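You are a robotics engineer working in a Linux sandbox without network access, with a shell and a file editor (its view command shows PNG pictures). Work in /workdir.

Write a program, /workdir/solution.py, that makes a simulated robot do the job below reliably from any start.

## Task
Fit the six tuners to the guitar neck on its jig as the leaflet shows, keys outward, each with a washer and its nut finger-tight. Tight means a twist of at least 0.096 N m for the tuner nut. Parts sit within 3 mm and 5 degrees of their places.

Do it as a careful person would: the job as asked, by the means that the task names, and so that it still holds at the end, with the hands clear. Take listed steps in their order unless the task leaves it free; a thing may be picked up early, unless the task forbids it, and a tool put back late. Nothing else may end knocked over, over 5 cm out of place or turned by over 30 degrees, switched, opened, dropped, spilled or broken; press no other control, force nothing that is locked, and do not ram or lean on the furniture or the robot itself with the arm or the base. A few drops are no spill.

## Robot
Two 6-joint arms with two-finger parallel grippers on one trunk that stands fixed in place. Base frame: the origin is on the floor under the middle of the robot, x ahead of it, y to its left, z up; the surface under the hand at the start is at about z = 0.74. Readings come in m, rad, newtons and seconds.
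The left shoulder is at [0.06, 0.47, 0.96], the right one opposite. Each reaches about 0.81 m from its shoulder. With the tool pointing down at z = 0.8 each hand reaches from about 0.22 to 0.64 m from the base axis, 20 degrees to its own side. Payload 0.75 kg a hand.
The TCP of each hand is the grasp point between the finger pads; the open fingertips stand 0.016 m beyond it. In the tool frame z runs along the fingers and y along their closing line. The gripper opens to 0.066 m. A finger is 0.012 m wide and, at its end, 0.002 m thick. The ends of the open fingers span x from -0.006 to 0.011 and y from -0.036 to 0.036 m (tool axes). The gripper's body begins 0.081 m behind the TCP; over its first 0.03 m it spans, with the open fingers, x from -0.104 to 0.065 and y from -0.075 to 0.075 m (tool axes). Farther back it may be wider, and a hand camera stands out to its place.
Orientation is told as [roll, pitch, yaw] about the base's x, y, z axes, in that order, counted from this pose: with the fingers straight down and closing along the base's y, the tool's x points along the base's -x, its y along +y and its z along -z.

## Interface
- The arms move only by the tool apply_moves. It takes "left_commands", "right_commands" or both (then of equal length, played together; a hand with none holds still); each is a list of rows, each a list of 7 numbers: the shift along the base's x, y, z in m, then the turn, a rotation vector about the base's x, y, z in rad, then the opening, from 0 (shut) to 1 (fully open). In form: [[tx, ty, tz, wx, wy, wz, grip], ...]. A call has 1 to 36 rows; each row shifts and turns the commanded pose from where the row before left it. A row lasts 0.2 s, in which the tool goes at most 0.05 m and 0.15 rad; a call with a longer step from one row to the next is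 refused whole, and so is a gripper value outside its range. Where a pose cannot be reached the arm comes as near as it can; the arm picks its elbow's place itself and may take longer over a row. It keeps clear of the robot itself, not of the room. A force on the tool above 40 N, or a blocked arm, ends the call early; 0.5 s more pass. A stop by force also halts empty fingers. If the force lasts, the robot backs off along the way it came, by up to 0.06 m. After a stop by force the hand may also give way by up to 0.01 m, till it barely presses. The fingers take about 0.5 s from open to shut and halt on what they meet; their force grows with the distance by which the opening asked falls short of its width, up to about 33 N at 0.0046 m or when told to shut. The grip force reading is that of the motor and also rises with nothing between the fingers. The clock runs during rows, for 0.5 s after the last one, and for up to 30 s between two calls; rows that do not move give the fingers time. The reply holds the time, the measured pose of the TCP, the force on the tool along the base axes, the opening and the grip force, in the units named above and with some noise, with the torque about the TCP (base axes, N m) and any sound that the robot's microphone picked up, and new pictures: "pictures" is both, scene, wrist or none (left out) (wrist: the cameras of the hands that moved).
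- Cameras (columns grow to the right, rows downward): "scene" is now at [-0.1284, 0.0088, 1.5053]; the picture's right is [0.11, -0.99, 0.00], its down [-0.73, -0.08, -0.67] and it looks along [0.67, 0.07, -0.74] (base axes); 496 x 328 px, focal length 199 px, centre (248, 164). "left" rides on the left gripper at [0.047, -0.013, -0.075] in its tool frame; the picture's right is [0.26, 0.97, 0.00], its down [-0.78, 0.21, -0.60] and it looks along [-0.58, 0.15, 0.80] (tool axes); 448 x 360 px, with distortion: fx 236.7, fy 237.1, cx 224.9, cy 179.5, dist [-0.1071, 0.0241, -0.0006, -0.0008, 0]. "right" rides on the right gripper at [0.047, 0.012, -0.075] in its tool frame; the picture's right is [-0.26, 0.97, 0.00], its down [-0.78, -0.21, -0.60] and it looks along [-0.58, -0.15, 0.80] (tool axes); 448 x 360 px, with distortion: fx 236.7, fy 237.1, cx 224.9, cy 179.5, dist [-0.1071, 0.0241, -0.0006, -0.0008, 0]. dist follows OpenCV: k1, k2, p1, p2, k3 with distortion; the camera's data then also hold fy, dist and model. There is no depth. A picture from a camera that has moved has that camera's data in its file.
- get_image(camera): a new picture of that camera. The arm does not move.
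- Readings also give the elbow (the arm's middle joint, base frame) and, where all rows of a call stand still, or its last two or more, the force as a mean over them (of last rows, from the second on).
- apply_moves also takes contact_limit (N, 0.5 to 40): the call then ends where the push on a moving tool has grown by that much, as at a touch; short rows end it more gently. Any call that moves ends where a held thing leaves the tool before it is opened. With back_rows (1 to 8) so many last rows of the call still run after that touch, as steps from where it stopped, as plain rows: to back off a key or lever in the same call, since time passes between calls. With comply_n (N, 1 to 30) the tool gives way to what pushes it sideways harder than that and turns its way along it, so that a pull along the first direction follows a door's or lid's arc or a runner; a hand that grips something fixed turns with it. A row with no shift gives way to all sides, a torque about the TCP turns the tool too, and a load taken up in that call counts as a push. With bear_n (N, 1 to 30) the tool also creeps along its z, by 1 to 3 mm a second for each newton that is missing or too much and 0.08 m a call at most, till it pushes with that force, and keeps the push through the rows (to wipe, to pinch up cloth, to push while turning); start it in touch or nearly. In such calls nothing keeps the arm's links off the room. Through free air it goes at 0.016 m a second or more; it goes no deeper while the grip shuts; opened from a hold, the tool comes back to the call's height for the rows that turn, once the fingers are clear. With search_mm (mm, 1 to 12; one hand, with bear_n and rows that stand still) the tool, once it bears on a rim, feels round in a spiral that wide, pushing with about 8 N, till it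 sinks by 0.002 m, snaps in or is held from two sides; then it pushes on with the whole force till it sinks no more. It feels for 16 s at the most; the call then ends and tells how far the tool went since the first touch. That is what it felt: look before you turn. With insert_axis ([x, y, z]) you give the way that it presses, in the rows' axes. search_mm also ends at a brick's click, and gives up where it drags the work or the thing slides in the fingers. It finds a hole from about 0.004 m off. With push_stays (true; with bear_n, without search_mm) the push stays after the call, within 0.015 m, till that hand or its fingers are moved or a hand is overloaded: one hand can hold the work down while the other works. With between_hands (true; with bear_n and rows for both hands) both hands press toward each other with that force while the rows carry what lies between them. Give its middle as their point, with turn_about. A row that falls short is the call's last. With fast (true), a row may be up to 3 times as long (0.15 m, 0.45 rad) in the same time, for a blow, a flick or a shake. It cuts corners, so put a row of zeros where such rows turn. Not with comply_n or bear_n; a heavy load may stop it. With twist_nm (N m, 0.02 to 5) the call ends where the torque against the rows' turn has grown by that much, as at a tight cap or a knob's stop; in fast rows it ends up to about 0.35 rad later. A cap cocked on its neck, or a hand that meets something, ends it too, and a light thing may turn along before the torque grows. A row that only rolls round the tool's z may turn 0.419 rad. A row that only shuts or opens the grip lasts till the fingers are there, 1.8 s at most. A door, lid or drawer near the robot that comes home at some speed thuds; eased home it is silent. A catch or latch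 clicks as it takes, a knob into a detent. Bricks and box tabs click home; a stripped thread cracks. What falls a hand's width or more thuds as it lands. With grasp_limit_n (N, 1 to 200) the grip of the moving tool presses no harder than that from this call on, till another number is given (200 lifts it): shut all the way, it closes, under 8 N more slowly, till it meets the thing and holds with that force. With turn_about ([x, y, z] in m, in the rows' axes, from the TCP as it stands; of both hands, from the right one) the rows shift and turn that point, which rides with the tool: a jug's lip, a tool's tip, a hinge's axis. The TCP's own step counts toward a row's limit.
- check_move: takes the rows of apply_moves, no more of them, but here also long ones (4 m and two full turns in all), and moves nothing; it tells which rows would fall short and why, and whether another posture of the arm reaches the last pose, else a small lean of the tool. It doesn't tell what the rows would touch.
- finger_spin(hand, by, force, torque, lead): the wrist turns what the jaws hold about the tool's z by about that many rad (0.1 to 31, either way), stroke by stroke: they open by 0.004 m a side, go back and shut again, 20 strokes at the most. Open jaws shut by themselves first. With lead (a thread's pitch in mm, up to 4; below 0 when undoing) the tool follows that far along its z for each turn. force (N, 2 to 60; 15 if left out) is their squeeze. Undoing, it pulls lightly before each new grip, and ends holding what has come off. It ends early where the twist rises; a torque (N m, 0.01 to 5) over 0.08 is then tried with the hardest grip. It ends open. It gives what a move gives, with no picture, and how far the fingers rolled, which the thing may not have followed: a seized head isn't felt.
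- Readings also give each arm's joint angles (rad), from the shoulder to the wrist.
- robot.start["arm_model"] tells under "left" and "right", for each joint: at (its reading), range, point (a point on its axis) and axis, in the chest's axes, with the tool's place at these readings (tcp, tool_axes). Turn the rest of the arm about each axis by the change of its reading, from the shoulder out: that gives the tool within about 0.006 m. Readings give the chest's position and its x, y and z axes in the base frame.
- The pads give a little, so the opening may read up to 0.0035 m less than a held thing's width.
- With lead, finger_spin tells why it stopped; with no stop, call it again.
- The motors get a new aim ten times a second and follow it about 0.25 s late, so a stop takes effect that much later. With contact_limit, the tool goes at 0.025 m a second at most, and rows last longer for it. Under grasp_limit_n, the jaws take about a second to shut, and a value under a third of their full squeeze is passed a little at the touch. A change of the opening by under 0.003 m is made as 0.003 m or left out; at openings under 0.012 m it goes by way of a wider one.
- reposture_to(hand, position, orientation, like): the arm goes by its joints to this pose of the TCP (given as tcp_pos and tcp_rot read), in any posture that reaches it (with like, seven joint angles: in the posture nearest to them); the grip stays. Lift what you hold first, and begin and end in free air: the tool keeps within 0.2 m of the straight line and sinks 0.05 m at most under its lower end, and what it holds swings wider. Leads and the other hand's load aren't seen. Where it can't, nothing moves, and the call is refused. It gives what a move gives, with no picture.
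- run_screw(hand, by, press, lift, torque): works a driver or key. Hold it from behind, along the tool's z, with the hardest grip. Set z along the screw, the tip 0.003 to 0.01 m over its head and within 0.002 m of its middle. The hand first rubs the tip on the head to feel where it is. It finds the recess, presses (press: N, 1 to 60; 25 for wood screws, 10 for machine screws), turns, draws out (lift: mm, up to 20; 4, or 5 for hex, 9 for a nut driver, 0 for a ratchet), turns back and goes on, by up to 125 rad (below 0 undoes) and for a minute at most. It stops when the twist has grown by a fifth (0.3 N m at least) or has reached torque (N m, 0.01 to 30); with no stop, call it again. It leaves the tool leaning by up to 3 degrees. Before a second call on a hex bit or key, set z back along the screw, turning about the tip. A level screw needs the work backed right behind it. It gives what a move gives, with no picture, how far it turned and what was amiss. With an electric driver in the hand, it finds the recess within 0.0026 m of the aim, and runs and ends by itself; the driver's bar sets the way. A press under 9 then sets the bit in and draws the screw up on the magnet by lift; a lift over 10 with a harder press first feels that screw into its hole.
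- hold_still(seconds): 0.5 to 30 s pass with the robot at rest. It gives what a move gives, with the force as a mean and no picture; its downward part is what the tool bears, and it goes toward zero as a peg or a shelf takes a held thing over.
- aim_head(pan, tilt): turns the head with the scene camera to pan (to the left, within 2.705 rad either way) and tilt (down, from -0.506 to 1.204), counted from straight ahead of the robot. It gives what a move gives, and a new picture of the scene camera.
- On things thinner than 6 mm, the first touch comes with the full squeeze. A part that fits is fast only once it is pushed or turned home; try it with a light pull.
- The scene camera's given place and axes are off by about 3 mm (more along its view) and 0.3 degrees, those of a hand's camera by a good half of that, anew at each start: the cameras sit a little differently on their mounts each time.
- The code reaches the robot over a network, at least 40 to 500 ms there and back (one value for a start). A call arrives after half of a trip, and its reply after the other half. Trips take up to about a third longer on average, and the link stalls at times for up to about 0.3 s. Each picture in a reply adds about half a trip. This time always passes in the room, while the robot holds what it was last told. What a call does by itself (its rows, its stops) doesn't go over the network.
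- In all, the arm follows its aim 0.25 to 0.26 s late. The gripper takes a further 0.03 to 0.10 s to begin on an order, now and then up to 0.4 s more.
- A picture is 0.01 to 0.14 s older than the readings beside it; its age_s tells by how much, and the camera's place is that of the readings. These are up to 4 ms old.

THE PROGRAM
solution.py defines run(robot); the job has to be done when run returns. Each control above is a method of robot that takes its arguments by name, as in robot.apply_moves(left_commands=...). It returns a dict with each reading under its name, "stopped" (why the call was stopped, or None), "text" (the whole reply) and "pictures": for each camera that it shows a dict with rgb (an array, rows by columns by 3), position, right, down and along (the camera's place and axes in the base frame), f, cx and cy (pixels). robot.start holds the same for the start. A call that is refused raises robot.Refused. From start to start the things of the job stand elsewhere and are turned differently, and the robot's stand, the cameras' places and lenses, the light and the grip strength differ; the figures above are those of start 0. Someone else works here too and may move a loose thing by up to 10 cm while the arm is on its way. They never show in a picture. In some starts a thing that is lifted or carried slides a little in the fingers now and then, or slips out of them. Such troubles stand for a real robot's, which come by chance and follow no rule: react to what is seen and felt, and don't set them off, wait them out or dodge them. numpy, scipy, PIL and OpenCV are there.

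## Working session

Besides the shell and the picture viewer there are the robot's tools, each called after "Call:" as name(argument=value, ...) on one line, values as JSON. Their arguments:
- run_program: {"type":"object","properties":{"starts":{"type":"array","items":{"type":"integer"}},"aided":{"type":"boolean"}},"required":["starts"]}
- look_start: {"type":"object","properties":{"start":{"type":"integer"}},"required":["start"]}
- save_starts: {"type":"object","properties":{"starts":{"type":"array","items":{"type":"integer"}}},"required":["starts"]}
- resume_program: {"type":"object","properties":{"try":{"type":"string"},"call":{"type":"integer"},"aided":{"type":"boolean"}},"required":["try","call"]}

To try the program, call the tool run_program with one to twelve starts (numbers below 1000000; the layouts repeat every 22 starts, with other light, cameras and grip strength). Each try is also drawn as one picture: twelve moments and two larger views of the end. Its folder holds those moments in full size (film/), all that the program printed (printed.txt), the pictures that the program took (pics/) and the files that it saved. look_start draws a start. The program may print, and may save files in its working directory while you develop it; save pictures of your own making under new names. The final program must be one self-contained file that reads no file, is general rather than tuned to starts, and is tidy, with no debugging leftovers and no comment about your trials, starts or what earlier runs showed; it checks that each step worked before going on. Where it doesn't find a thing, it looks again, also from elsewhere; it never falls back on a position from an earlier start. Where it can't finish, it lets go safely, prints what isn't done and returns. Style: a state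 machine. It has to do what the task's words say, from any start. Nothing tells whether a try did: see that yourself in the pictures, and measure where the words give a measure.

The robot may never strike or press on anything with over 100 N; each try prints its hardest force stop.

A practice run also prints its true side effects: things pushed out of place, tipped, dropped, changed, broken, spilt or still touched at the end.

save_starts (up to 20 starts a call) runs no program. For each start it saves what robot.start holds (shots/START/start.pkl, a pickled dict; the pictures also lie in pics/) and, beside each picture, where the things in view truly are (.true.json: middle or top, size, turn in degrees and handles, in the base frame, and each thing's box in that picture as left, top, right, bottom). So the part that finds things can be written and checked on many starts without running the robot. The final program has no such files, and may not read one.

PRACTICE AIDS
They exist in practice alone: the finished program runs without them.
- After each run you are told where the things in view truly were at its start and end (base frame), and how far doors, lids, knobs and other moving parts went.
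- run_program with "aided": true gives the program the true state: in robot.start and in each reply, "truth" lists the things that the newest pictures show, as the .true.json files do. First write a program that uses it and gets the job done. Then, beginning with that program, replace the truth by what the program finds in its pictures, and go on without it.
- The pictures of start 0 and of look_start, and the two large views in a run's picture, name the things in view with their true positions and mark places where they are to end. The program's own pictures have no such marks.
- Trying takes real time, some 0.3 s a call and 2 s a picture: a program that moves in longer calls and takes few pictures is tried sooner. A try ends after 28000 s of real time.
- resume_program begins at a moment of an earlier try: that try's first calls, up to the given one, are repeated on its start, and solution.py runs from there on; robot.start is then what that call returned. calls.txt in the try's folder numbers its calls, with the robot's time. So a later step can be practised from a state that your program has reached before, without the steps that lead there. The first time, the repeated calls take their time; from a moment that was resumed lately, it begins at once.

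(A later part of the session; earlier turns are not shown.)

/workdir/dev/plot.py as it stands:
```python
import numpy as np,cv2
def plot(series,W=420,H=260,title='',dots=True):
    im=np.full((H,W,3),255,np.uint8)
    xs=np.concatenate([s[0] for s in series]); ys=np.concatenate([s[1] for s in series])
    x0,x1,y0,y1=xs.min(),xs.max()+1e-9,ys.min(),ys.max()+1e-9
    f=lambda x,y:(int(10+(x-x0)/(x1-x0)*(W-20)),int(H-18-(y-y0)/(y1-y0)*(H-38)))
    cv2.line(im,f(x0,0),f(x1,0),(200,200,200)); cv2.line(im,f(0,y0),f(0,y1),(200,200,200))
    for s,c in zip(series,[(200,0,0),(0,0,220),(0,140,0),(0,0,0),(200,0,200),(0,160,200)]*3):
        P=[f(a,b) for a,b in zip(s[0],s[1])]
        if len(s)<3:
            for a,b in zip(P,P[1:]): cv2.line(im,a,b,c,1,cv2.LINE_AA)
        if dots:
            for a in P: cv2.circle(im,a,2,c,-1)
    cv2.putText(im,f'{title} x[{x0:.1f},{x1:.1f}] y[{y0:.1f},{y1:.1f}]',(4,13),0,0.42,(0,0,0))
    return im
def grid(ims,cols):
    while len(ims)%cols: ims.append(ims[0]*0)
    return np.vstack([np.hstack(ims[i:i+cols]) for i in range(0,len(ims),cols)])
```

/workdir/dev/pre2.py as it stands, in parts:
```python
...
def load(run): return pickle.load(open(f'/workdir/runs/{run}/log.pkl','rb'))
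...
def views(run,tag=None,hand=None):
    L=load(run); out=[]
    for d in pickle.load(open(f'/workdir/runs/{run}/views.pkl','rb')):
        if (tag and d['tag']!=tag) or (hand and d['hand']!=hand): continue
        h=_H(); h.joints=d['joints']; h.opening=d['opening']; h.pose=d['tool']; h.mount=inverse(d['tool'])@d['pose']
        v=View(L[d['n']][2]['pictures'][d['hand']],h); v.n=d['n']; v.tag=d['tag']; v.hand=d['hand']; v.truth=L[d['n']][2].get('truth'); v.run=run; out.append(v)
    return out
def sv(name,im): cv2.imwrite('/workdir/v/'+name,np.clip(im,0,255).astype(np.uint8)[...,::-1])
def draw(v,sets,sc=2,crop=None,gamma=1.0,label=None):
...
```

View /workdir/v/a.png

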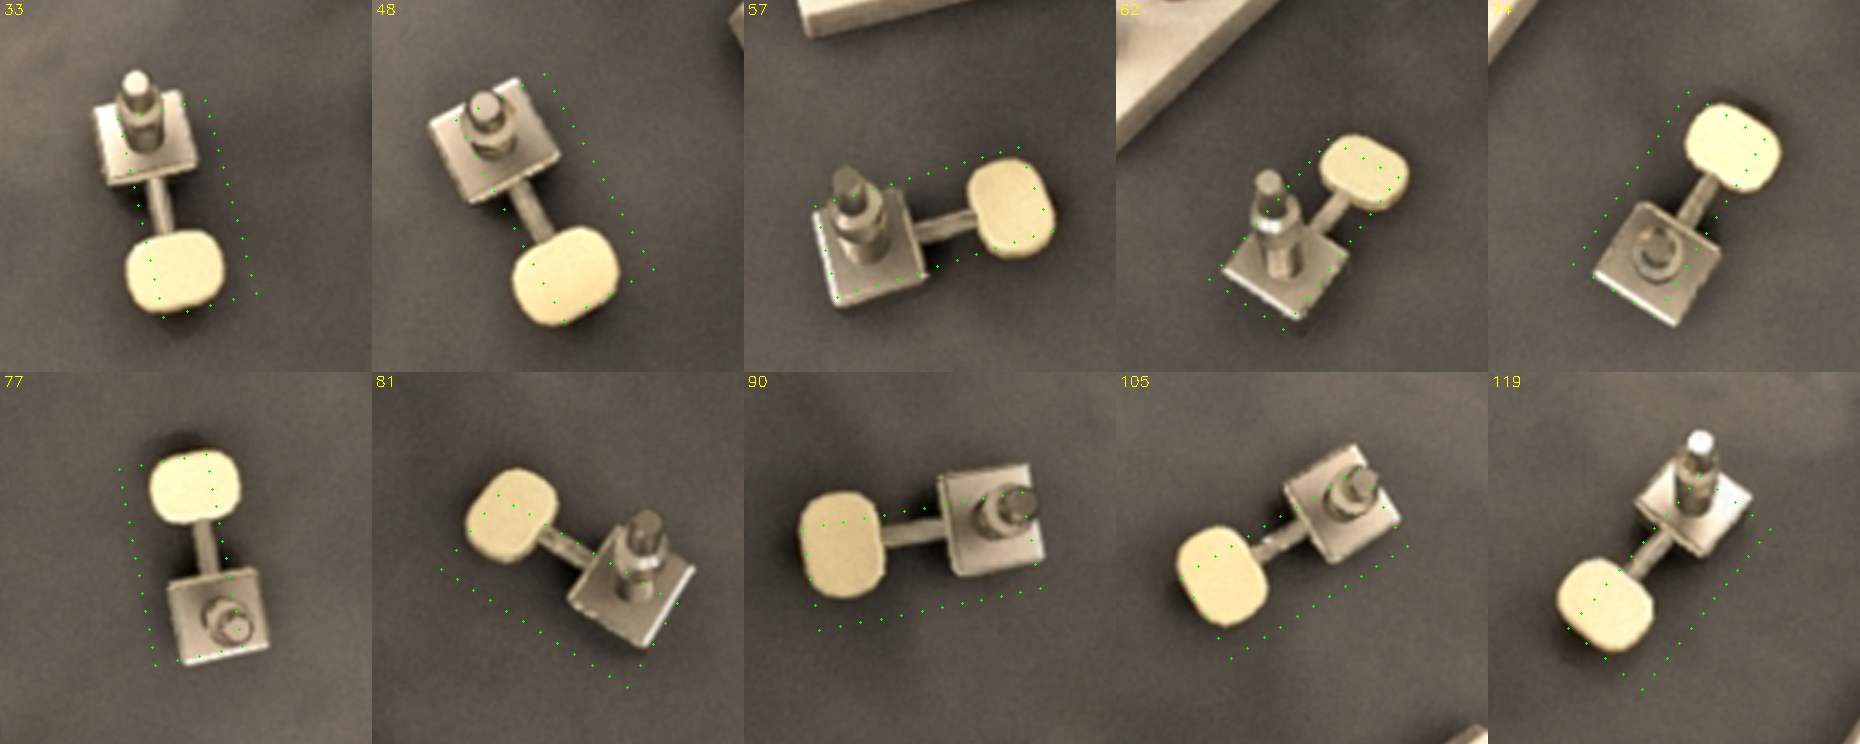

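```bash
cd /workdir/dev; ls; cat src/00_base.py
```

```text
a1.py
a10.py
a11.py
a12.py
a2.py
a3.py
a4.py
a5.py
a6.py
a7.py
a8.py
a9.py
arm0.py
b1.py
devtail.py
e1.py
e2.py
e3.py
e4.py
e5.py
e6.py
e7.py
e8.py
e9.py
kin.py
mont.py
plot.py
poses.pkl
pre.py
pre2.py
src
vis0.py
xlib.py
"""Fit six tuners, washers and nuts to a guitar neck on its jig."""

import cv2
import numpy as np
from scipy.ndimage import map_coordinates
from scipy.optimize import least_squares
from scipy.spatial.transform import Rotation

MM = 0.001
DEG = np.pi / 180
UP = np.array([0.0, 0.0, 1.0])
TABLE = 0.74


class Trouble(Exception):
    """A step could not be carried out."""


# ---------------------------------------------------------------- geometry

def norm(v, axis=None):
    return np.linalg.norm(v, axis=axis)


def unit(v):
    return v / np.maximum(np.linalg.norm(v, axis=-1, keepdims=True), 1e-12)


def wrap(angle, period=2 * np.pi):
    return (angle + period / 2) % period - period / 2


def rot_z(a):
    c, s = np.cos(a), np.sin(a)
    return np.array([[c, -s, 0], [s, c, 0], [0, 0, 1.0]])


def rot_y(a):
    c, s = np.cos(a), np.sin(a)
    return np.array([[c, 0, s], [0, 1.0, 0], [-s, 0, c]])


def rot(vector):
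    return cv2.Rodrigues(np.asarray(vector, float))[0]


def rotvec(matrix):
    return Rotation.from_matrix(matrix).as_rotvec()


def frame(R=np.eye(3), p=(0, 0, 0)):
    T = np.eye(4)
    T[:3, :3], T[:3, 3] = R, p
    return T


def flat(p, yaw=0.0):
    return frame(rot_z(yaw), p)


def inverse(T):
    return frame(T[:3, :3].T, -T[:3, :3].T @ T[:3, 3])


def place(T, points):
    return np.asarray(points, float) @ T[:3, :3].T + T[:3, 3]


def moved(T, shift):
    return frame(T[:3, :3], T[:3, 3] + shift)


def raised(T, height):
    return moved(T, UP * height)


def turned(T, R, about):
    return frame(R @ T[:3, :3], about + R @ (T[:3, 3] - about))


def yaw_of(T):
    return np.arctan2(T[1, 0], T[0, 0])


def tilt_of(T):
    return np.arccos(np.clip(T[2, 2], -1, 1))


def angle_between(A, B):
    return norm(rotvec(A[:3, :3] @ B[:3, :3].T))


def attitude(yaw, lean):
    """Tool axes; a positive lean turns the hand camera towards looking straight down."""
    return rot_z(yaw) @ rot_y(np.pi + lean)


def tool_at(point, R, held=(0, 0, 0)):
    """The tool pose with axes R that puts the tool-frame point `held` at `point`."""
    return frame(R, np.asarray(point) - R @ np.asarray(held, float))
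```

```bash
cd /workdir/dev; cat src/10_hand.py
```

```text
# ---------------------------------------------------------------- arms

UPPER_ARM, FOREARM, WRIST_TO_TCP = 0.30594, 0.300, 0.1997
REACH = 0.594
FULL_OPENING = 0.066
CREEP = 0.07


class Hand:
    """One arm: its kinematics, its calibration and moves that allow for joint friction.

    `joints` are the angles as the motors read them; poses are true ones, with the calibration
    applied. `slack` is how far each joint's aim is ahead of the joint.
    """

    def __init__(self, robot, name):
        self.robot, self.name = robot, name
        start = robot.start
        self.shoulder = np.add(start["arm_model"][name]["point"][1], start["chest position"])
        self.offsets, self.shift = np.zeros(6), np.zeros(3)
        self.slack = np.zeros(6)
        self.grip = 1.0
        self.note(start)
        self.given_mount = inverse(self.forward(self.joints)) @ camera_pose(start["pictures"][name])
        self.mount = self.given_mount

    def forward(self, q):
        upper = rot_z(q[0]) @ rot_y(q[1])
        fore = upper @ rot_y(q[2])
        R = fore @ rot_z(q[3]) @ rot_y(q[4]) @ rot_z(q[5])
        return frame(R, self.shoulder + UPPER_ARM * upper[:, 2] + FOREARM * fore[:, 2] + WRIST_TO_TCP * R[:, 2])

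    def backward(self, T):
        w = T[:3, 3] - WRIST_TO_TCP * T[:3, 2] - self.shoulder
        elbow = np.arccos(np.clip((w @ w - UPPER_ARM ** 2 - FOREARM ** 2) / (2 * UPPER_ARM * FOREARM), -1, 1))
        waist = np.arctan2(w[1], w[0])
        lift = np.arctan2(norm(w[:2]), w[2]) - np.arctan2(FOREARM * np.sin(elbow), UPPER_ARM + FOREARM * np.cos(elbow))
        M = (rot_z(waist) @ rot_y(lift + elbow)).T @ T[:3, :3]
        return np.array([waist, lift, elbow, np.arctan2(M[1, 2], M[0, 2]), np.arccos(np.clip(M[2, 2], -1, 1)),
                         np.arctan2(M[2, 1], -M[2, 0])])

    def jacobian(self, q):
        upper = rot_z(q[0]) @ rot_y(q[1])
        fore = upper @ rot_y(q[2])
        T = self.forward(q)
        elbow = self.shoulder + UPPER_ARM * upper[:, 2]
        wrist = elbow + FOREARM * fore[:, 2]
        axes = np.array([UP, upper[:, 1], upper[:, 1], fore[:, 2], (fore @ rot_z(q[3]))[:, 1], T[:3, 2]])
        arms = T[:3, 3] - np.array([self.shoulder, self.shoulder, elbow, wrist, wrist, wrist])
        return np.vstack([np.cross(axes, arms).T, axes.T])

    def pose_at(self, q):
        return moved(self.forward(q + self.offsets), self.shift)

    def joints_for(self, T):
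        return self.backward(moved(T, -self.shift)) - self.offsets

    @property
    def pose(self):
        return self.pose_at(self.joints)

    def margin(self, T):
        """How far (roughly in rad) a pose lies inside the arm's range; negative if out of it."""
        q = self.joints_for(T)
        wrist = T[:3, 3] - WRIST_TO_TCP * T[:3, 2] - self.shoulder - self.shift
        outward = np.arctan2(wrist[1], wrist[0]) * np.sign(self.shoulder[1])
        return min((REACH - norm(wrist)) * 15, (norm(wrist[:2]) - 0.2) * 8, 2.95 - abs(q[5]), 1.9 - abs(q[3]),
                   q[4] - 0.3, 2.05 - q[4], 1.0 - outward)

    def friction(self, q):
        return np.array([6.3, 6.0 + 9.5 * np.sin(max(q[1], 0)), 8.3, 2.2, 2.2, 5.2]) * 0.001

    def aim_for(self, q, slack):
        """The commanded pose that holds the joints at q against gravity."""
        span = UPPER_ARM * np.sin(q[1]) + FOREARM * np.sin(q[1] + q[2])
        return self.forward(q + slack + [0, -0.045 * span, 0, 0, 0, 0])

    def note(self, reply):
        R = Rotation.from_euler("xyz", reply[self.name + "_tcp_rot"]).as_matrix() @ rot_y(np.pi)
        self.joints = self.backward(frame(R, reply[self.name + "_tcp_pos"]))
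        self.opening = reply[self.name + "_opening"]
        self.reply = reply
        return reply

    def send(self, rows, **options):
        for first in range(0, len(rows), 36):
            chunk = [[float(v) for v in row] for row in rows[first:first + 36]]
            reply = self.note(self.robot.apply_moves(**{self.name + "_commands": chunk}, **options))
            if reply["stopped"]:
                self.slack = np.zeros(6)
                break
        return reply

    def rows_through(self, poses, pace=1.0):
        """Rows that take the tool through the poses, with each joint's friction taken up ahead."""
        q, rows = self.joints, []
        aim = self.aim_for(q, self.slack)
        for T in poses:
            target = self.joints_for(T)
            limit = self.friction(target) * 0.9
            self.slack = np.clip(self.slack + 6 * (target - q), -limit, limit)
            new = self.aim_for(target, self.slack)
            shift, turn = new[:3, 3] - aim[:3, 3], rotvec(new[:3, :3] @ aim[:3, :3].T)
            parts = int(max(norm(shift) / (0.045 * pace), norm(turn) / (0.145 * pace))) + 1
            rows += [[*shift / parts, *turn / parts, self.grip]] * parts
            q, aim = target, new
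        return rows

    def follow(self, poses, pace=1.0, **options):
        return self.send(self.rows_through(poses, pace), **options)

    def line(self, goal, step=0.02):
        """Poses along a straight line of the TCP from here to the goal."""
        start = self.pose
        shift, turn = goal[:3, 3] - start[:3, 3], rotvec(goal[:3, :3] @ start[:3, :3].T)
        count = int(max(norm(shift) / step, norm(turn) / 0.1)) + 1
        return [frame(rot(turn * k) @ start[:3, :3], start[:3, 3] + shift * k) for k in np.arange(1, count + 1) / count]

    def swing(self, start, goal):
        """Poses from start to goal: the wrist goes straight, the hand's joints turn evenly, the TCP keeps its height."""
        a, b = self.joints_for(start), self.joints_for(goal)
        wrists = [T[:3, 3] - WRIST_TO_TCP * T[:3, 2] for T in (start, goal)]
        count = int(max(norm(goal[:3, 3] - start[:3, 3]) / 0.035, (norm((b - a)[3:]) + abs(b[0] - a[0])) / 0.125)) + 1
        poses = []
        for k in np.arange(1, count + 1) / count:
            T = self.pose_at(a + (b - a) * k)
            T[:3, 3] = wrists[0] + (wrists[1] - wrists[0]) * k + WRIST_TO_TCP * T[:3, 2]
            T[2, 3] = start[2, 3] + (goal[2, 3] - start[2, 3]) * k
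            poses.append(T)
        return poses

    def travel(self, goal, height):
        """Rise to the height, cross over and come down on the goal."""
        here = self.pose
        top, over = raised(here, max(height - here[2, 3], 0)), raised(goal, max(height - goal[2, 3], 0))
        down = over[2, 3] - goal[2, 3]
        poses = self.line(top) if top[2, 3] > here[2, 3] + MM else []
        poses += self.swing(top, over)
        poses += [raised(goal, h) for h in np.linspace(down, 0, int(down / 0.012) + 2)[1:] if down > MM]
        return self.follow(poses)

    def nudge(self, shift, pressing=False, **options):
        """One small straight step, sized so that the TCP moves by `shift` in spite of friction."""
        q, J = self.joints, self.jacobian(self.joints)
        to_joints, limit = np.linalg.inv(J)[:, :3], self.friction(q) * 0.92

        def motion(step):
            lead = self.slack + to_joints @ step
            return lead - np.clip(lead, -limit, limit) * (1 - CREEP)

        step = np.array(shift, float)
        for _ in range(80):
            step += 0.6 * (shift - J[:3] @ motion(step))
        step *= min(1, 0.03 / max(norm(step), 1e-9))
        lead, expected = self.slack + to_joints @ step, motion(step)
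        reply = self.send([[*step, 0, 0, 0, self.grip]], **options)
        if not reply["stopped"]:
            self.slack = np.clip(lead - 0.65 * expected - 0.35 * (self.joints - q), -limit, limit)
        return reply

    def error(self, goal, held):
        return place(goal, held) - place(self.pose, held)

    def settle(self, goal, held=(0, 0, 0), across=0.4 * MM, height=0.8 * MM, angle=0.7 * DEG, tries=14):
        """Bring the tool-frame point `held` to where the goal pose has it."""
        for _ in range(3):
            if angle_between(goal, self.pose) > angle:
                self.follow(self.line(goal))
        for _ in range(tries):
            e = self.error(goal, held)
            if norm(e[:2]) < across and abs(e[2]) < height:
                return True
            if abs(e[2]) < height / 2:
                e[2] = 0
            self.nudge(e * 0.9)
        return False

    def set_opening(self, width, **options):
        self.grip = float(np.clip(width / FULL_OPENING, 0, 1))
        return self.send([[0, 0, 0, 0, 0, 0, self.grip]], **options)

    def look(self):
        """A picture from the hand camera, with the camera's calibrated pose."""
        picture = self.robot.get_image(camera=self.name)["pictures"][self.name]
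        self.joints = self.backward(camera_pose(picture) @ inverse(self.given_mount))
        return View(picture, self)
```

```bash
cd /workdir/dev; cat src/20_view.py src/30_fingers_plate.py
```

```text
# ---------------------------------------------------------------- pictures

def camera_pose(picture):
    u, _, vt = np.linalg.svd(np.array([picture["right"], picture["down"], picture["along"]], float).T)
    return frame(u @ vt, picture["position"])


def sample(image, uv):
    return map_coordinates(image, [uv[..., 1], uv[..., 0]], order=1, cval=np.nan)


class View:
    """A picture together with its camera's pose and lens."""

    def __init__(self, picture, hand=None):
        self.rgb = picture["rgb"].astype(np.float32)
        self.red, self.green, self.blue = cv2.split(self.rgb)
        self.grey = self.rgb.mean(2)
        self.focal = np.array([picture["f"], picture.get("fy", picture["f"])])
        self.centre = np.array([picture["cx"], picture["cy"]])
        self.lens = np.array(picture.get("dist", np.zeros(5)), float)
        self.hidden = np.zeros(self.grey.shape, np.uint8)
        self.pose = camera_pose(picture)
        if hand:
            self.joints, self.opening, self.tool = hand.joints, hand.opening, hand.pose
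            self.pose = self.tool @ hand.mount
            for side in (-1, 1):
                self.hide(place(self.tool, finger_hull(side, self.opening)), 2)

    @property
    def eye(self):
        return self.pose[:3, 3]

    def project(self, points):
        local = (np.asarray(points) - self.eye) @ self.pose[:3, :3]
        depth = np.maximum(local[..., 2], MM)
        x, y = local[..., 0] / depth, local[..., 1] / depth
        r2 = np.minimum(x * x + y * y, 3)
        k1, k2, p1, p2, k3 = self.lens
        gain = 1 + r2 * (k1 + r2 * (k2 + r2 * k3))
        return np.stack([x * gain + 2 * p1 * x * y + p2 * (r2 + 2 * x * x),
                         y * gain + p1 * (r2 + 2 * y * y) + 2 * p2 * x * y], -1) * self.focal + self.centre

    def at_height(self, uv, z):
        """Where the rays through the pixels meet the level z."""
        matrix = np.array([[self.focal[0], 0, self.centre[0]], [0, self.focal[1], self.centre[1]], [0, 0, 1]])
        xy = cv2.undistortPoints(np.asarray(uv, float).reshape(-1, 1, 2), matrix, self.lens).reshape(-1, 2)
        rays = np.c_[xy, np.ones(len(xy))] @ self.pose[:3, :3].T
        return self.eye + rays * ((z - self.eye[2]) / np.minimum(rays[:, 2], -1e-3))[:, None]

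    def silhouette(self, points, margin=0):
        mask = np.zeros_like(self.hidden)
        hull = cv2.convexHull(np.round(np.clip(self.project(points), -2000, 2000) * 8).astype(np.int32))
        cv2.fillConvexPoly(mask, hull, 1, shift=3)
        return cv2.dilate(mask, np.ones((2 * margin + 1,) * 2, np.uint8)) if margin else mask

    def hide(self, points, margin=0):
        """Leave out the part of the picture that a convex body covers."""
        self.hidden |= self.silhouette(points, margin)

    def open_at(self, uv):
        return sample(self.hidden.astype(np.float32), uv) < 0.01

    def plan(self, image, T, half, step):
        """The image as seen from above on the xy plane of T; NaN where it is hidden."""
        xs, ys = (np.arange(-round(h / step), round(h / step) + 1) * step for h in half)
        grid = np.stack(np.meshgrid(xs, ys, [0.0], indexing="ij"), -1)[:, :, 0]
        uv = self.project(place(T, grid))
        return np.where(self.open_at(uv), sample(image, uv), np.nan)


class Edges:
    """Points on a thing's outline; `image` is brighter on the side to which `normals` point."""

    def __init__(self, image, points, tangents, normals, step, weight=1.0, check=None):
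        self.image, self.points, self.tangents, self.normals = image, points, tangents, normals
        self.step, self.weight, self.check = step, weight, check

    def measure(self, view, T, radius):
        """Search the picture across each projected point for the edge; gives the hits."""
        uv = view.project(place(T, self.points))
        along = unit(view.project(place(T, self.points + self.tangents * 1e-4)) - uv)
        across = along[:, ::-1] * [1, -1]
        outward = view.project(place(T, self.points + self.normals * 1e-4)) - uv
        across *= np.sign((outward * across).sum(1))[:, None]
        offsets = np.arange(-radius - 1.5, radius + 1.51, 0.5)
        profile = sample(self.image, uv[:, None] + across[:, None] * offsets[:, None])
        rise = np.nan_to_num(profile[:, 4:] - profile[:, :-4], nan=-999)
        best = np.clip(rise.argmax(1), 1, rise.shape[1] - 2)
        before, peak, after = (rise[np.arange(len(rise)), best + k] for k in (-1, 0, 1))
        offset = offsets[best + 2] + 0.25 * (before - after) / np.minimum(before - 2 * peak + after, -1e-6)
        good = (peak > self.step) & (peak >= np.maximum(before, after)) & (np.minimum(before, after) > -900)
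        hits = uv + across * np.where(good, offset, 0)[:, None]
        visible = view.open_at(uv)
        good &= visible & view.open_at(hits)
        if self.check:
            good &= self.check(hits, across)
        return self.points[good], hits[good], across[good], np.full(good.sum(), self.weight), visible.sum()


class Fit:
    """The pose at which a thing's outline matches a picture, near a guess with the given spread."""

    def __init__(self, view, outline, guess, spread, radii=(6, 4, 2.5, 1.5)):
        spread, x = np.asarray(spread, float), np.zeros(6)

        def pose(x):
            return frame(rot(x[3:]) @ guess[:3, :3], guess[:3, 3] + x[:3])

        def misses(x):
            return ((view.project(place(pose(x), points)) - hits) * across).sum(1)

        for radius in radii:
            found = [edges.measure(view, pose(x), radius) for edges in outline(view, pose(x))]
            points, hits, across, weights = (np.concatenate([f[k] for f in found]) for k in range(4))
            scale = max(0.4, radius / 4)
            for _ in range(4):
                miss = misses(x)
                J = np.stack([(misses(x + 1e-6 * e) - miss) / 1e-6 for e in np.eye(6)], 1)
                w = weights / (1 + (miss / scale) ** 2) / (2 * scale) ** 2
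                self.information = J.T @ (J * w[:, None])
                x = x - np.linalg.solve(self.information + np.diag(spread ** -2), J.T @ (w * miss) + x / spread ** 2)
        self.pose = pose(x)
        self.count = int((np.abs(misses(x)) < 0.8).sum())
        self.share = self.count / max(sum(f[4] for f in found), 1)


def spread(across, height, tilt, yaw):
    return np.array([across * MM, across * MM, height * MM, tilt * DEG, tilt * DEG, yaw * DEG])


def polygon(corners, z, spacing, trim=0.12):
    """Points, tangents and outward normals along an anticlockwise polygon at the level z."""
    corners = np.c_[np.asarray(corners, float), np.full(len(corners), z)]
    points, tangents = [], []
    for a, b in zip(corners, np.roll(corners, -1, 0)):
        ks = np.linspace(trim, 1 - trim, max(int(norm(b - a) / spacing), 2))[:, None]
        points.append(a + (b - a) * ks)
        tangents.append(np.tile(unit(b - a), (len(ks), 1)))
    tangents = np.vstack(tangents)
    return np.vstack(points), tangents, np.cross(tangents, UP)


def rectangle(x0, x1, y0, y1):
    return np.array([[x0, y0], [x1, y0], [x1, y1], [x0, y1]])


def circle(centre, radius, count):
    angles = np.arange(count) * 2 * np.pi / count
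    normals = np.c_[np.cos(angles), np.sin(angles), np.zeros(count)]
    return np.asarray(centre) + normals * radius, np.cross(UP, normals), normals


def prism(corners, z0, z1):
    return np.array([[x, y, z] for x, y in np.asarray(corners)[:, :2] for z in (z0, z1)])


def joined(parts):
    return [np.vstack(column) for column in zip(*parts)]


def facing(view, T, points, normals):
    """Which of the upright walls under these points the camera sees."""
    return ((place(inverse(T), view.eye) - points) * normals).sum(1) > 0


def best_match(plan, template):
    """The shift (in cells) of the template against a plan view that fits best, and its score."""
    scores = cv2.matchTemplate(np.nan_to_num(plan).astype(np.float32), template.astype(np.float32), cv2.TM_CCORR)
    index = np.unravel_index(scores.argmax(), scores.shape)
    return np.array(index) - (np.array(scores.shape) - 1) / 2, scores.max()


# ---------------------------------------------------------------- the fingers

TIP_X, TIP_Z = (-0.002, 0.0074), 0.0152


def finger_hull(side, opening):
    half = opening / 2
    corners = []
    for back, low, high, thick in ((0, 0, 0, 0.003), (0.02, -0.0076, 0.0045, 0.0115), (0.045, -0.017, 0.013, 0.024),
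                                   (0.066, -0.025, 0.021, 0.045)):
        corners += [[x, side * (half + y), TIP_Z - back]
                    for x in (TIP_X[0] + low, TIP_X[1] + high) for y in (0.109 * back, thick)]
    return np.array(corners)


def finger_outline(view, _):
    back, across = np.linspace(0.002, 0.04, 14), np.linspace(0.2, 0.8, 7)
    half, parts = view.opening / 2, []
    for side in (-1, 1):
        parts += [(np.c_[TIP_X[0] - 0.3775 * back, side * (half + 0.109 * back), TIP_Z - back],
                   np.tile([0.3775, -side * 0.109, 1], (14, 1)), np.tile([-1, 0, 0], (14, 1))),
                  (np.c_[TIP_X[0] + np.ptp(TIP_X) * across, np.full(7, side * half), np.full(7, TIP_Z)],
                   np.tile([1, 0, 0], (7, 1)), np.tile([0, 0, 1], (7, 1))),
                  (np.c_[TIP_X[1] + 0.0002 + 0.211 * back, side * (half + 0.0031 + 0.405 * back), TIP_Z - back][:7],
                   np.tile([-0.211, -side * 0.405, 1], (7, 1)), np.tile([0.3, side, 0], (7, 1)))]
    return [Edges(view.rgb.max(2), *joined(parts), 10)]


# ---------------------------------------------------------------- the jig

PLATE_TOP, PLATE_THICKNESS = 0.757, 0.003
PLATE = rectangle(-0.0431, 0.0431, -0.077, 0.073)
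POCKET = rectangle(-0.01025, 0.01025, -0.0113, 0.0113)
SEATS = np.array([[x, y, 0] for y in (0.038, 0, -0.038) for x in (0.025, -0.025)])


def is_red(view):
    return (view.red > 1.9 * view.green) & (view.red > 1.9 * view.blue) & (view.red > 60)


def plate_outline(view, T):
    parts = [polygon(PLATE, 0, 0.004, 0.03)]
    for seat in SEATS:
        points, tangents, normals = polygon(POCKET + seat[:2], 0, 0.003)
        parts.append((points, tangents, -normals))
    points, tangents, normals = joined(parts)
    wall = facing(view, T, points, normals)
    redness, red = view.red - 1.45 * view.green, is_red(view).astype(np.float32)

    def red_inside(hits, across):
        return sample(red, hits + 3 * across) > 0.5

    return [Edges(redness, points[k], tangents[k], -normals[k], 12, weight, red_inside)
            for k, weight in ((~wall, 1.0), (wall, 0.01))]


def locate_plate(view, guess):
    """The plate's pose in a hand picture whose camera may be a few centimetres and degrees off."""
    score = np.where(is_red(view), 1.0, -1.0)
    grid = np.stack(np.meshgrid(np.arange(-54, 55), np.arange(-88, 89), indexing="ij"), -1) * MM
    template = np.where(((grid > PLATE[0]) & (grid < PLATE[2])).all(2), 1.0, -1.0)
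    for seat in SEATS:
        template[(np.abs(grid - seat[:2]) < POCKET[2]).all(2)] = -3
    matches = []
    for yaw in np.arange(-10, 11, 2.5) * DEG:
        T = guess @ flat((0, 0, 0), yaw)
        shift, fit = best_match(view.plan(score, T, (0.104, 0.138), MM), template)
        matches.append((fit, T @ flat([*shift * MM, 0])))
    return Fit(view, plate_outline, max(matches, key=lambda m: m[0])[1], spread(20, 20, 8, 8), (12, 9, 6, 4, 2.5, 1.5, 1.5))


def fit_mount(hand, views):
    """The camera's place on the hand, from where the fingers show in its pictures."""
    view = views[0]
    view.rgb = np.sort([v.rgb for v in views], axis=0)[-2]
    view.hidden[:] = 0
    view.pose = hand.given_mount
    tries = [Fit(view, finger_outline, flat(shift), spread(6, 6, 0.15, 0.15), (12, 9, 6, 4, 2.5, 1.5))
             for shift in np.vstack([np.zeros(3), np.eye(3), -np.eye(3)]) * 0.003]
    fit = max(tries, key=lambda f: f.count)
    return inverse(fit.pose) @ hand.given_mount, fit.share


def calibrate(sightings, plate):
    """Solve for each arm's joint offsets and for the plate's pose.

    sightings: for each hand a list of (joints, the plate's pose in the camera frame).
    """
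    hands = list(sightings)
    mounts = [hand.mount for hand in hands]
    prior = np.r_[[0.008, 0.008, 2 * DEG], np.tile(np.r_[[0.03, 0.015, 0.015, 0.08, 0.04, 0.04], [0.002] * 3,
                                                         [0.3 * MM] * 3, [0.2 * DEG] * 3], len(hands))]

    def apply(x):
        for hand, mount, own in zip(hands, mounts, x[3:].reshape(len(hands), -1)):
            hand.offsets, hand.shift = own[:6], own[6:9]
            hand.mount = turned(moved(mount, own[9:12]), rot(own[12:]), np.array([0, 0, TIP_Z]))
        return moved(plate, [x[0], x[1], 0]) @ flat((0, 0, 0), x[2])

    def misses(x):
        T, out = apply(x), []
        for hand in hands:
            for joints, seen in sightings[hand]:
                S = hand.pose_at(joints) @ hand.mount @ seen
                out += [(S[:3, 3] - T[:3, 3]) / (0.4 * MM), rotvec(S[:3, :3] @ T[:3, :3].T) / (0.15 * DEG)]
        return np.concatenate(out + [x / prior])

    solution = least_squares(misses, np.zeros(len(prior)), x_scale=prior, loss="soft_l1", f_scale=2)
    return apply(solution.x), np.sqrt(np.mean(solution.fun ** 2))
```

```bash
cd /workdir/dev; cat devtail.py e8.py e9.py pre2.py
```

```text
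# ---- development only
import pickle, time, sys
np.set_printoptions(suppress=True, linewidth=200, precision=2)
class Logged:
    def __init__(s, robot):
        s.r = robot; s.start = robot.start; s.Refused = robot.Refused; s.log = [('start', {}, robot.start)]; s.last=robot.start; s.notes=[]
    def __getattr__(s, n):
        def f(**k):
            o = getattr(s.r, n)(**k); s.log.append((n, k, o))
            if 'time' in o: s.last=o
            if o.get('stopped') and o['stopped'] is not None: print('   [%d] %s stopped: %s' % (len(s.log)-1, n, o['stopped']))
            extra=[l for l in o.get('text','').split('\n') if any(w in l for w in ('sound','heard','click','thud','crack','left the'))]
            if extra: print('   [%d]' % (len(s.log)-1), extra)
            return o
        return f
    def save(s, n='log.pkl'): pickle.dump(s.log, open(n, 'wb'))
VIEWS=[]
_look=Hand.look
def look(self):
    v=_look(self); v.n=len(self.robot.log)-1
    VIEWS.append(dict(n=v.n,hand=self.name,pose=v.pose,tool=v.tool,joints=v.joints,opening=v.opening,tag=TAG[0])); return v
Hand.look=look
TAG=[None]
def find_plate(view):
    v,u=np.nonzero(is_red(view)); P=view.at_height(np.c_[u,v],PLATE_TOP); m=np.median(P,0); P=P[norm(P-m,1)<0.1]
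    return flat(P.mean(0)+[0,0.002,0])
def viewpoints(hand,target,count,dist=0.085):
    c=[]
    for yaw in np.arange(0,360,15)*DEG:
        for lean in (0,15,30,42):
            R=attitude(yaw,lean*DEG); T=tool_at(target,R,[-0.05,0,0.085]); T=raised(T,max(0,0.835-T[2,3]))
            if hand.margin(T)>0.1: c.append(T)
    ch=[max(c,key=lambda T:hand.joints_for(T)[5])]
    while len(ch)<count: ch.append(max(c,key=lambda T:min(angle_between(T,S)+3*norm(T[:3,2]-S[:3,2]) for S in ch)))
    return sorted(ch,key=lambda T:hand.joints_for(T)[5])
def setup(robot):
    H={h:Hand(robot,h) for h in('left','right')}
    park={h:frame(attitude(0,0),H[h].shoulder+[0.24,0.05*np.sign(H[h].shoulder[1]),0]) for h in H}
    for h in H: H[h].travel(park[h],0.95)
    plate=find_plate(View(robot.aim_head(pan=0.0,tilt=0.9)['pictures']['scene'])); S={}
    for h in('left','right'):
        hand=H[h]; V=[]; S[hand]=[]; TAG[0]='cal'
        for T in viewpoints(hand,plate[:3,3],6):
            hand.travel(T,0.84); v=hand.look(); f=locate_plate(v,plate); print(h,f.count,round(f.share,2),(hand.pose[:3,3]-T[:3,3])*1e3); V.append(v)
            if f.share>0.5: S[hand].append((v.joints,inverse(v.pose)@f.pose))
        hand.mount,sh=fit_mount(hand,V); print('mount',(hand.mount-hand.given_mount)[:3,3]*1e3,sh)
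        if h=='left': hand.travel(park[h],0.9)
    plate,rms=calibrate(S,plate); print('plate',plate[:3,3]*1e3,yaw_of(plate)/DEG,rms)
    for h in H: print(h,H[h].offsets/DEG,H[h].shift*1e3,(H[h].mount-H[h].given_mount)[:3,3]*1e3)
    return H,park,plate
def dev(f):
    def run(robot):
        robot=Logged(robot)
        try: f(robot)
        finally: robot.save(); pickle.dump(VIEWS,open('views.pkl','wb'))
    return run
@dev
def run(robot):
    H,park,plate=setup(robot); hand=H['right']; rng=np.random.default_rng(0)
    tr=robot.start['truth']; tun=[np.array(t['centre']) for t in tr if t['name']=='tuner']
    t=min(tun,key=lambda c:abs(norm(c[:2]-hand.shoulder[:2])-0.37)); print('tuner',t)
    neck=[t_ for t_ in tr if t_['name']=='guitar neck'][0]; a=neck['yaw']*DEG; ax=np.array([np.cos(a),np.sin(a),0]); nc=np.array(neck['centre'])
    tray=np.mean([t_['centre'] for t_ in tr if t_['name'] in('fibre washer','tuner nut')],0)
    def orbit(hand,tag,c,n,zmin,off,leans=(-0.5,0.7)):
        TAG[0]=tag; P=[]
        for _ in range(3000):
            R=attitude(rng.uniform(-np.pi,np.pi),rng.uniform(*leans)); T=tool_at(c,R,np.array([-0.55,0,0.83])*rng.uniform(*off))
            if T[2,3]>zmin and hand.margin(T)>0.05 and len(P)<n: P.append(T)
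        for T in sorted(P,key=lambda T:hand.joints_for(T)[5]):
            hand.travel(T,0.83); n0=len(robot.log); ok=hand.settle(T); print(tag,ok,len(robot.log)-n0,end='; '); hand.look()
        print()
    orbit(hand,'tuner',t,10,0.805,(0.045,0.07))
    orbit(hand,'tray',tray,8,0.80,(0.04,0.09))
    orbit(hand,'head',nc+ax*0.23,8,0.80,(0.04,0.09))
    hand.travel(park['right'],0.9); hand=H['left']
    orbit(hand,'mid',nc+ax*0.05,4,0.80,(0.08,0.14))
    orbit(hand,'heel',nc-ax*0.25,5,0.80,(0.05,0.1))
    orbit(hand,'rest',plate[:3,3]+[0,0.52,0],5,0.82,(0.06,0.1))
    hand.travel(park['left'],0.9); print(plate)
    pickle.dump(plate,open('plate.pkl','wb'))
import glob,pickle,sys
for _f in sorted(glob.glob('/workdir/dev/src/*.py')): exec(open(_f).read())
from plot import plot,grid
np.set_printoptions(suppress=True,linewidth=200,precision=2)
def load(run): return pickle.load(open(f'/workdir/runs/{run}/log.pkl','rb'))
class _H: pass
def views(run,tag=None,hand=None):
    L=load(run); out=[]
    for d in pickle.load(open(f'/workdir/runs/{run}/views.pkl','rb')):
        if (tag and d['tag']!=tag) or (hand and d['hand']!=hand): continue
        h=_H(); h.joints=d['joints']; h.opening=d['opening']; h.pose=d['tool']; h.mount=inverse(d['tool'])@d['pose']
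        v=View(L[d['n']][2]['pictures'][d['hand']],h); v.n=d['n']; v.tag=d['tag']; v.hand=d['hand']; v.truth=L[d['n']][2].get('truth'); v.run=run; out.append(v)
    return out
def sv(name,im): cv2.imwrite('/workdir/v/'+name,np.clip(im,0,255).astype(np.uint8)[...,::-1])
def draw(v,sets,sc=2,crop=None,gamma=1.0,label=None):
    im=cv2.resize((255*(v.rgb/255)**gamma).astype(np.uint8),None,fx=sc,fy=sc,interpolation=cv2.INTER_CUBIC)
    for P,c in zip(sets,[(0,255,0),(0,255,255),(255,0,255),(255,255,0),(60,120,255)]*9):
        if len(P):
            for q in v.project(P): cv2.circle(im,tuple(np.clip(np.round((q+.5)*sc-.5),-9999,9999).astype(int)),1,c,-1)
    if crop is not None:
        c,r=crop; u=np.round((v.project(np.array(c))+.5)*sc).astype(int); r=int(r*sc); im=cv2.copyMakeBorder(im,2*r,2*r,2*r,2*r,0); u=np.clip(u,-r,[448*sc+r,360*sc+r]); im=im[u[1]+r:u[1]+3*r,u[0]+r:u[0]+3*r]
    im=np.ascontiguousarray(im[::-1,::-1]); cv2.putText(im,str(label if label is not None else getattr(v,'n','')),(3,14),0,0.5,(255,255,0)); return im
```

View /workdir/start0/pics/000_scene.png

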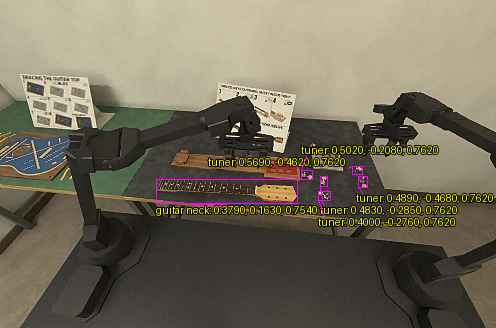

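```bash
cd /workdir/dev; cat plot.py | head -40; cat > c1.py <<'E'
from pre2 import *
V=views('011_start7','tuner')
t=np.array([0.401,-0.385,0.76])
ims=[draw(v,[],3,(t,60)) for v in V]
sv('t.png',grid(ims,5))
for v in V: print(v.n,(v.eye-t)*1e3)
print([ (x['name'],x['centre'],x.get('yaw'),x.get('size')) for x in V[0].truth])
print(load('011_start7')[0][2]['truth'][0])
E
python3 c1.py
```

```text
import numpy as np,cv2
def plot(series,W=420,H=260,title='',dots=True):
    im=np.full((H,W,3),255,np.uint8)
    xs=np.concatenate([s[0] for s in series]); ys=np.concatenate([s[1] for s in series])
    x0,x1,y0,y1=xs.min(),xs.max()+1e-9,ys.min(),ys.max()+1e-9
    f=lambda x,y:(int(10+(x-x0)/(x1-x0)*(W-20)),int(H-18-(y-y0)/(y1-y0)*(H-38)))
    cv2.line(im,f(x0,0),f(x1,0),(200,200,200)); cv2.line(im,f(0,y0),f(0,y1),(200,200,200))
    for s,c in zip(series,[(200,0,0),(0,0,220),(0,140,0),(0,0,0),(200,0,200),(0,160,200)]*3):
        P=[f(a,b) for a,b in zip(s[0],s[1])]
        if len(s)<3:
            for a,b in zip(P,P[1:]): cv2.line(im,a,b,c,1,cv2.LINE_AA)
        if dots:
            for a in P: cv2.circle(im,a,2,c,-1)
    cv2.putText(im,f'{title} x[{x0:.1f},{x1:.1f}] y[{y0:.1f},{y1:.1f}]',(4,13),0,0.42,(0,0,0))
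    return im
def grid(ims,cols):
    while len(ims)%cols: ims.append(ims[0]*0)
    return np.vstack([np.hstack(ims[i:i+cols]) for i in range(0,len(ims),cols)])
33 [ 34.31 -13.54 146.05]
48 [  7.59 -13.27 134.09]
57 [-18.8  -55.18 129.63]
62 [-71.78 -52.37 132.12]
74 [-26.97  -9.38 144.8 ]
77 [  2.19   9.27 156.94]
81 [-24.09  44.87 132.63]
90 [ 11.32  -0.08 135.69]
105 [ 11.83  -1.31 147.52]
119 [ 34.74  18.97 145.78]
[('guitar neck', [0.248, 0.327, 0.754], -87.0, [0.633, 0.082, 0.028]), ('tuner', [0.549, -0.098, 0.762], -51.0, [0.022, 0.049, 0.043]), ('fibre washer', [0.427, -0.203, 0.761], -97.0, [0.018, 0.018, 0.002]), ('tuner', [0.401, -0.385, 0.762], 83.0, [0.022, 0.049, 0.043]), ('fibre washer', [0.461, -0.207, 0.761], -97.0, [0.018, 0.018, 0.002]), ('tuner', [0.337, -0.317, 0.762], -59.0, [0.022, 0.049, 0.043]), ('tuner', [0.335, -0.176, 0.762], 41.0, [0.022, 0.049, 0.043]), ('fibre washer', [0.423, -0.237, 0.761], -97.0, [0.018, 0.018, 0.002]), ('tuner', [0.64, -0.169, 0.762], 9.0, [0.022, 0.049, 0.043]), ('fibre washer', [0.457, -0.241, 0.761], -97.0, [0.018, 0.018, 0.002]), ('tuner', [0.282, -0.406, 0.762], -30.0, [0.022, 0.049, 0.043]), ('fibre washer', [0.491, -0.245, 0.761], -97.0, [0.018, 0.018, 0.002]), ('tuner nut', [0.419, -0.271, 0.763], -97.0, [0.014, 0.016, 0.006]), ('tuner nut', [0.453, -0.275, 0.763], -97.0, [0.014, 0.016, 0.006]), ('tuner nut', [0.487, -0.278, 0.763], -97.0, [0.014, 0.016, 0.006]), ('tuner nut', [0.415, -0.304, 0.763], -97.0, [0.014, 0.016, 0.006])]
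{'name': 'guitar neck', 'centre': [0.248, 0.327, 0.754], 'size': [0.633, 0.082, 0.028], 'yaw': -87.0, 'tilt': 0, 'foot_top_z': [0.74, 0.767]}
```

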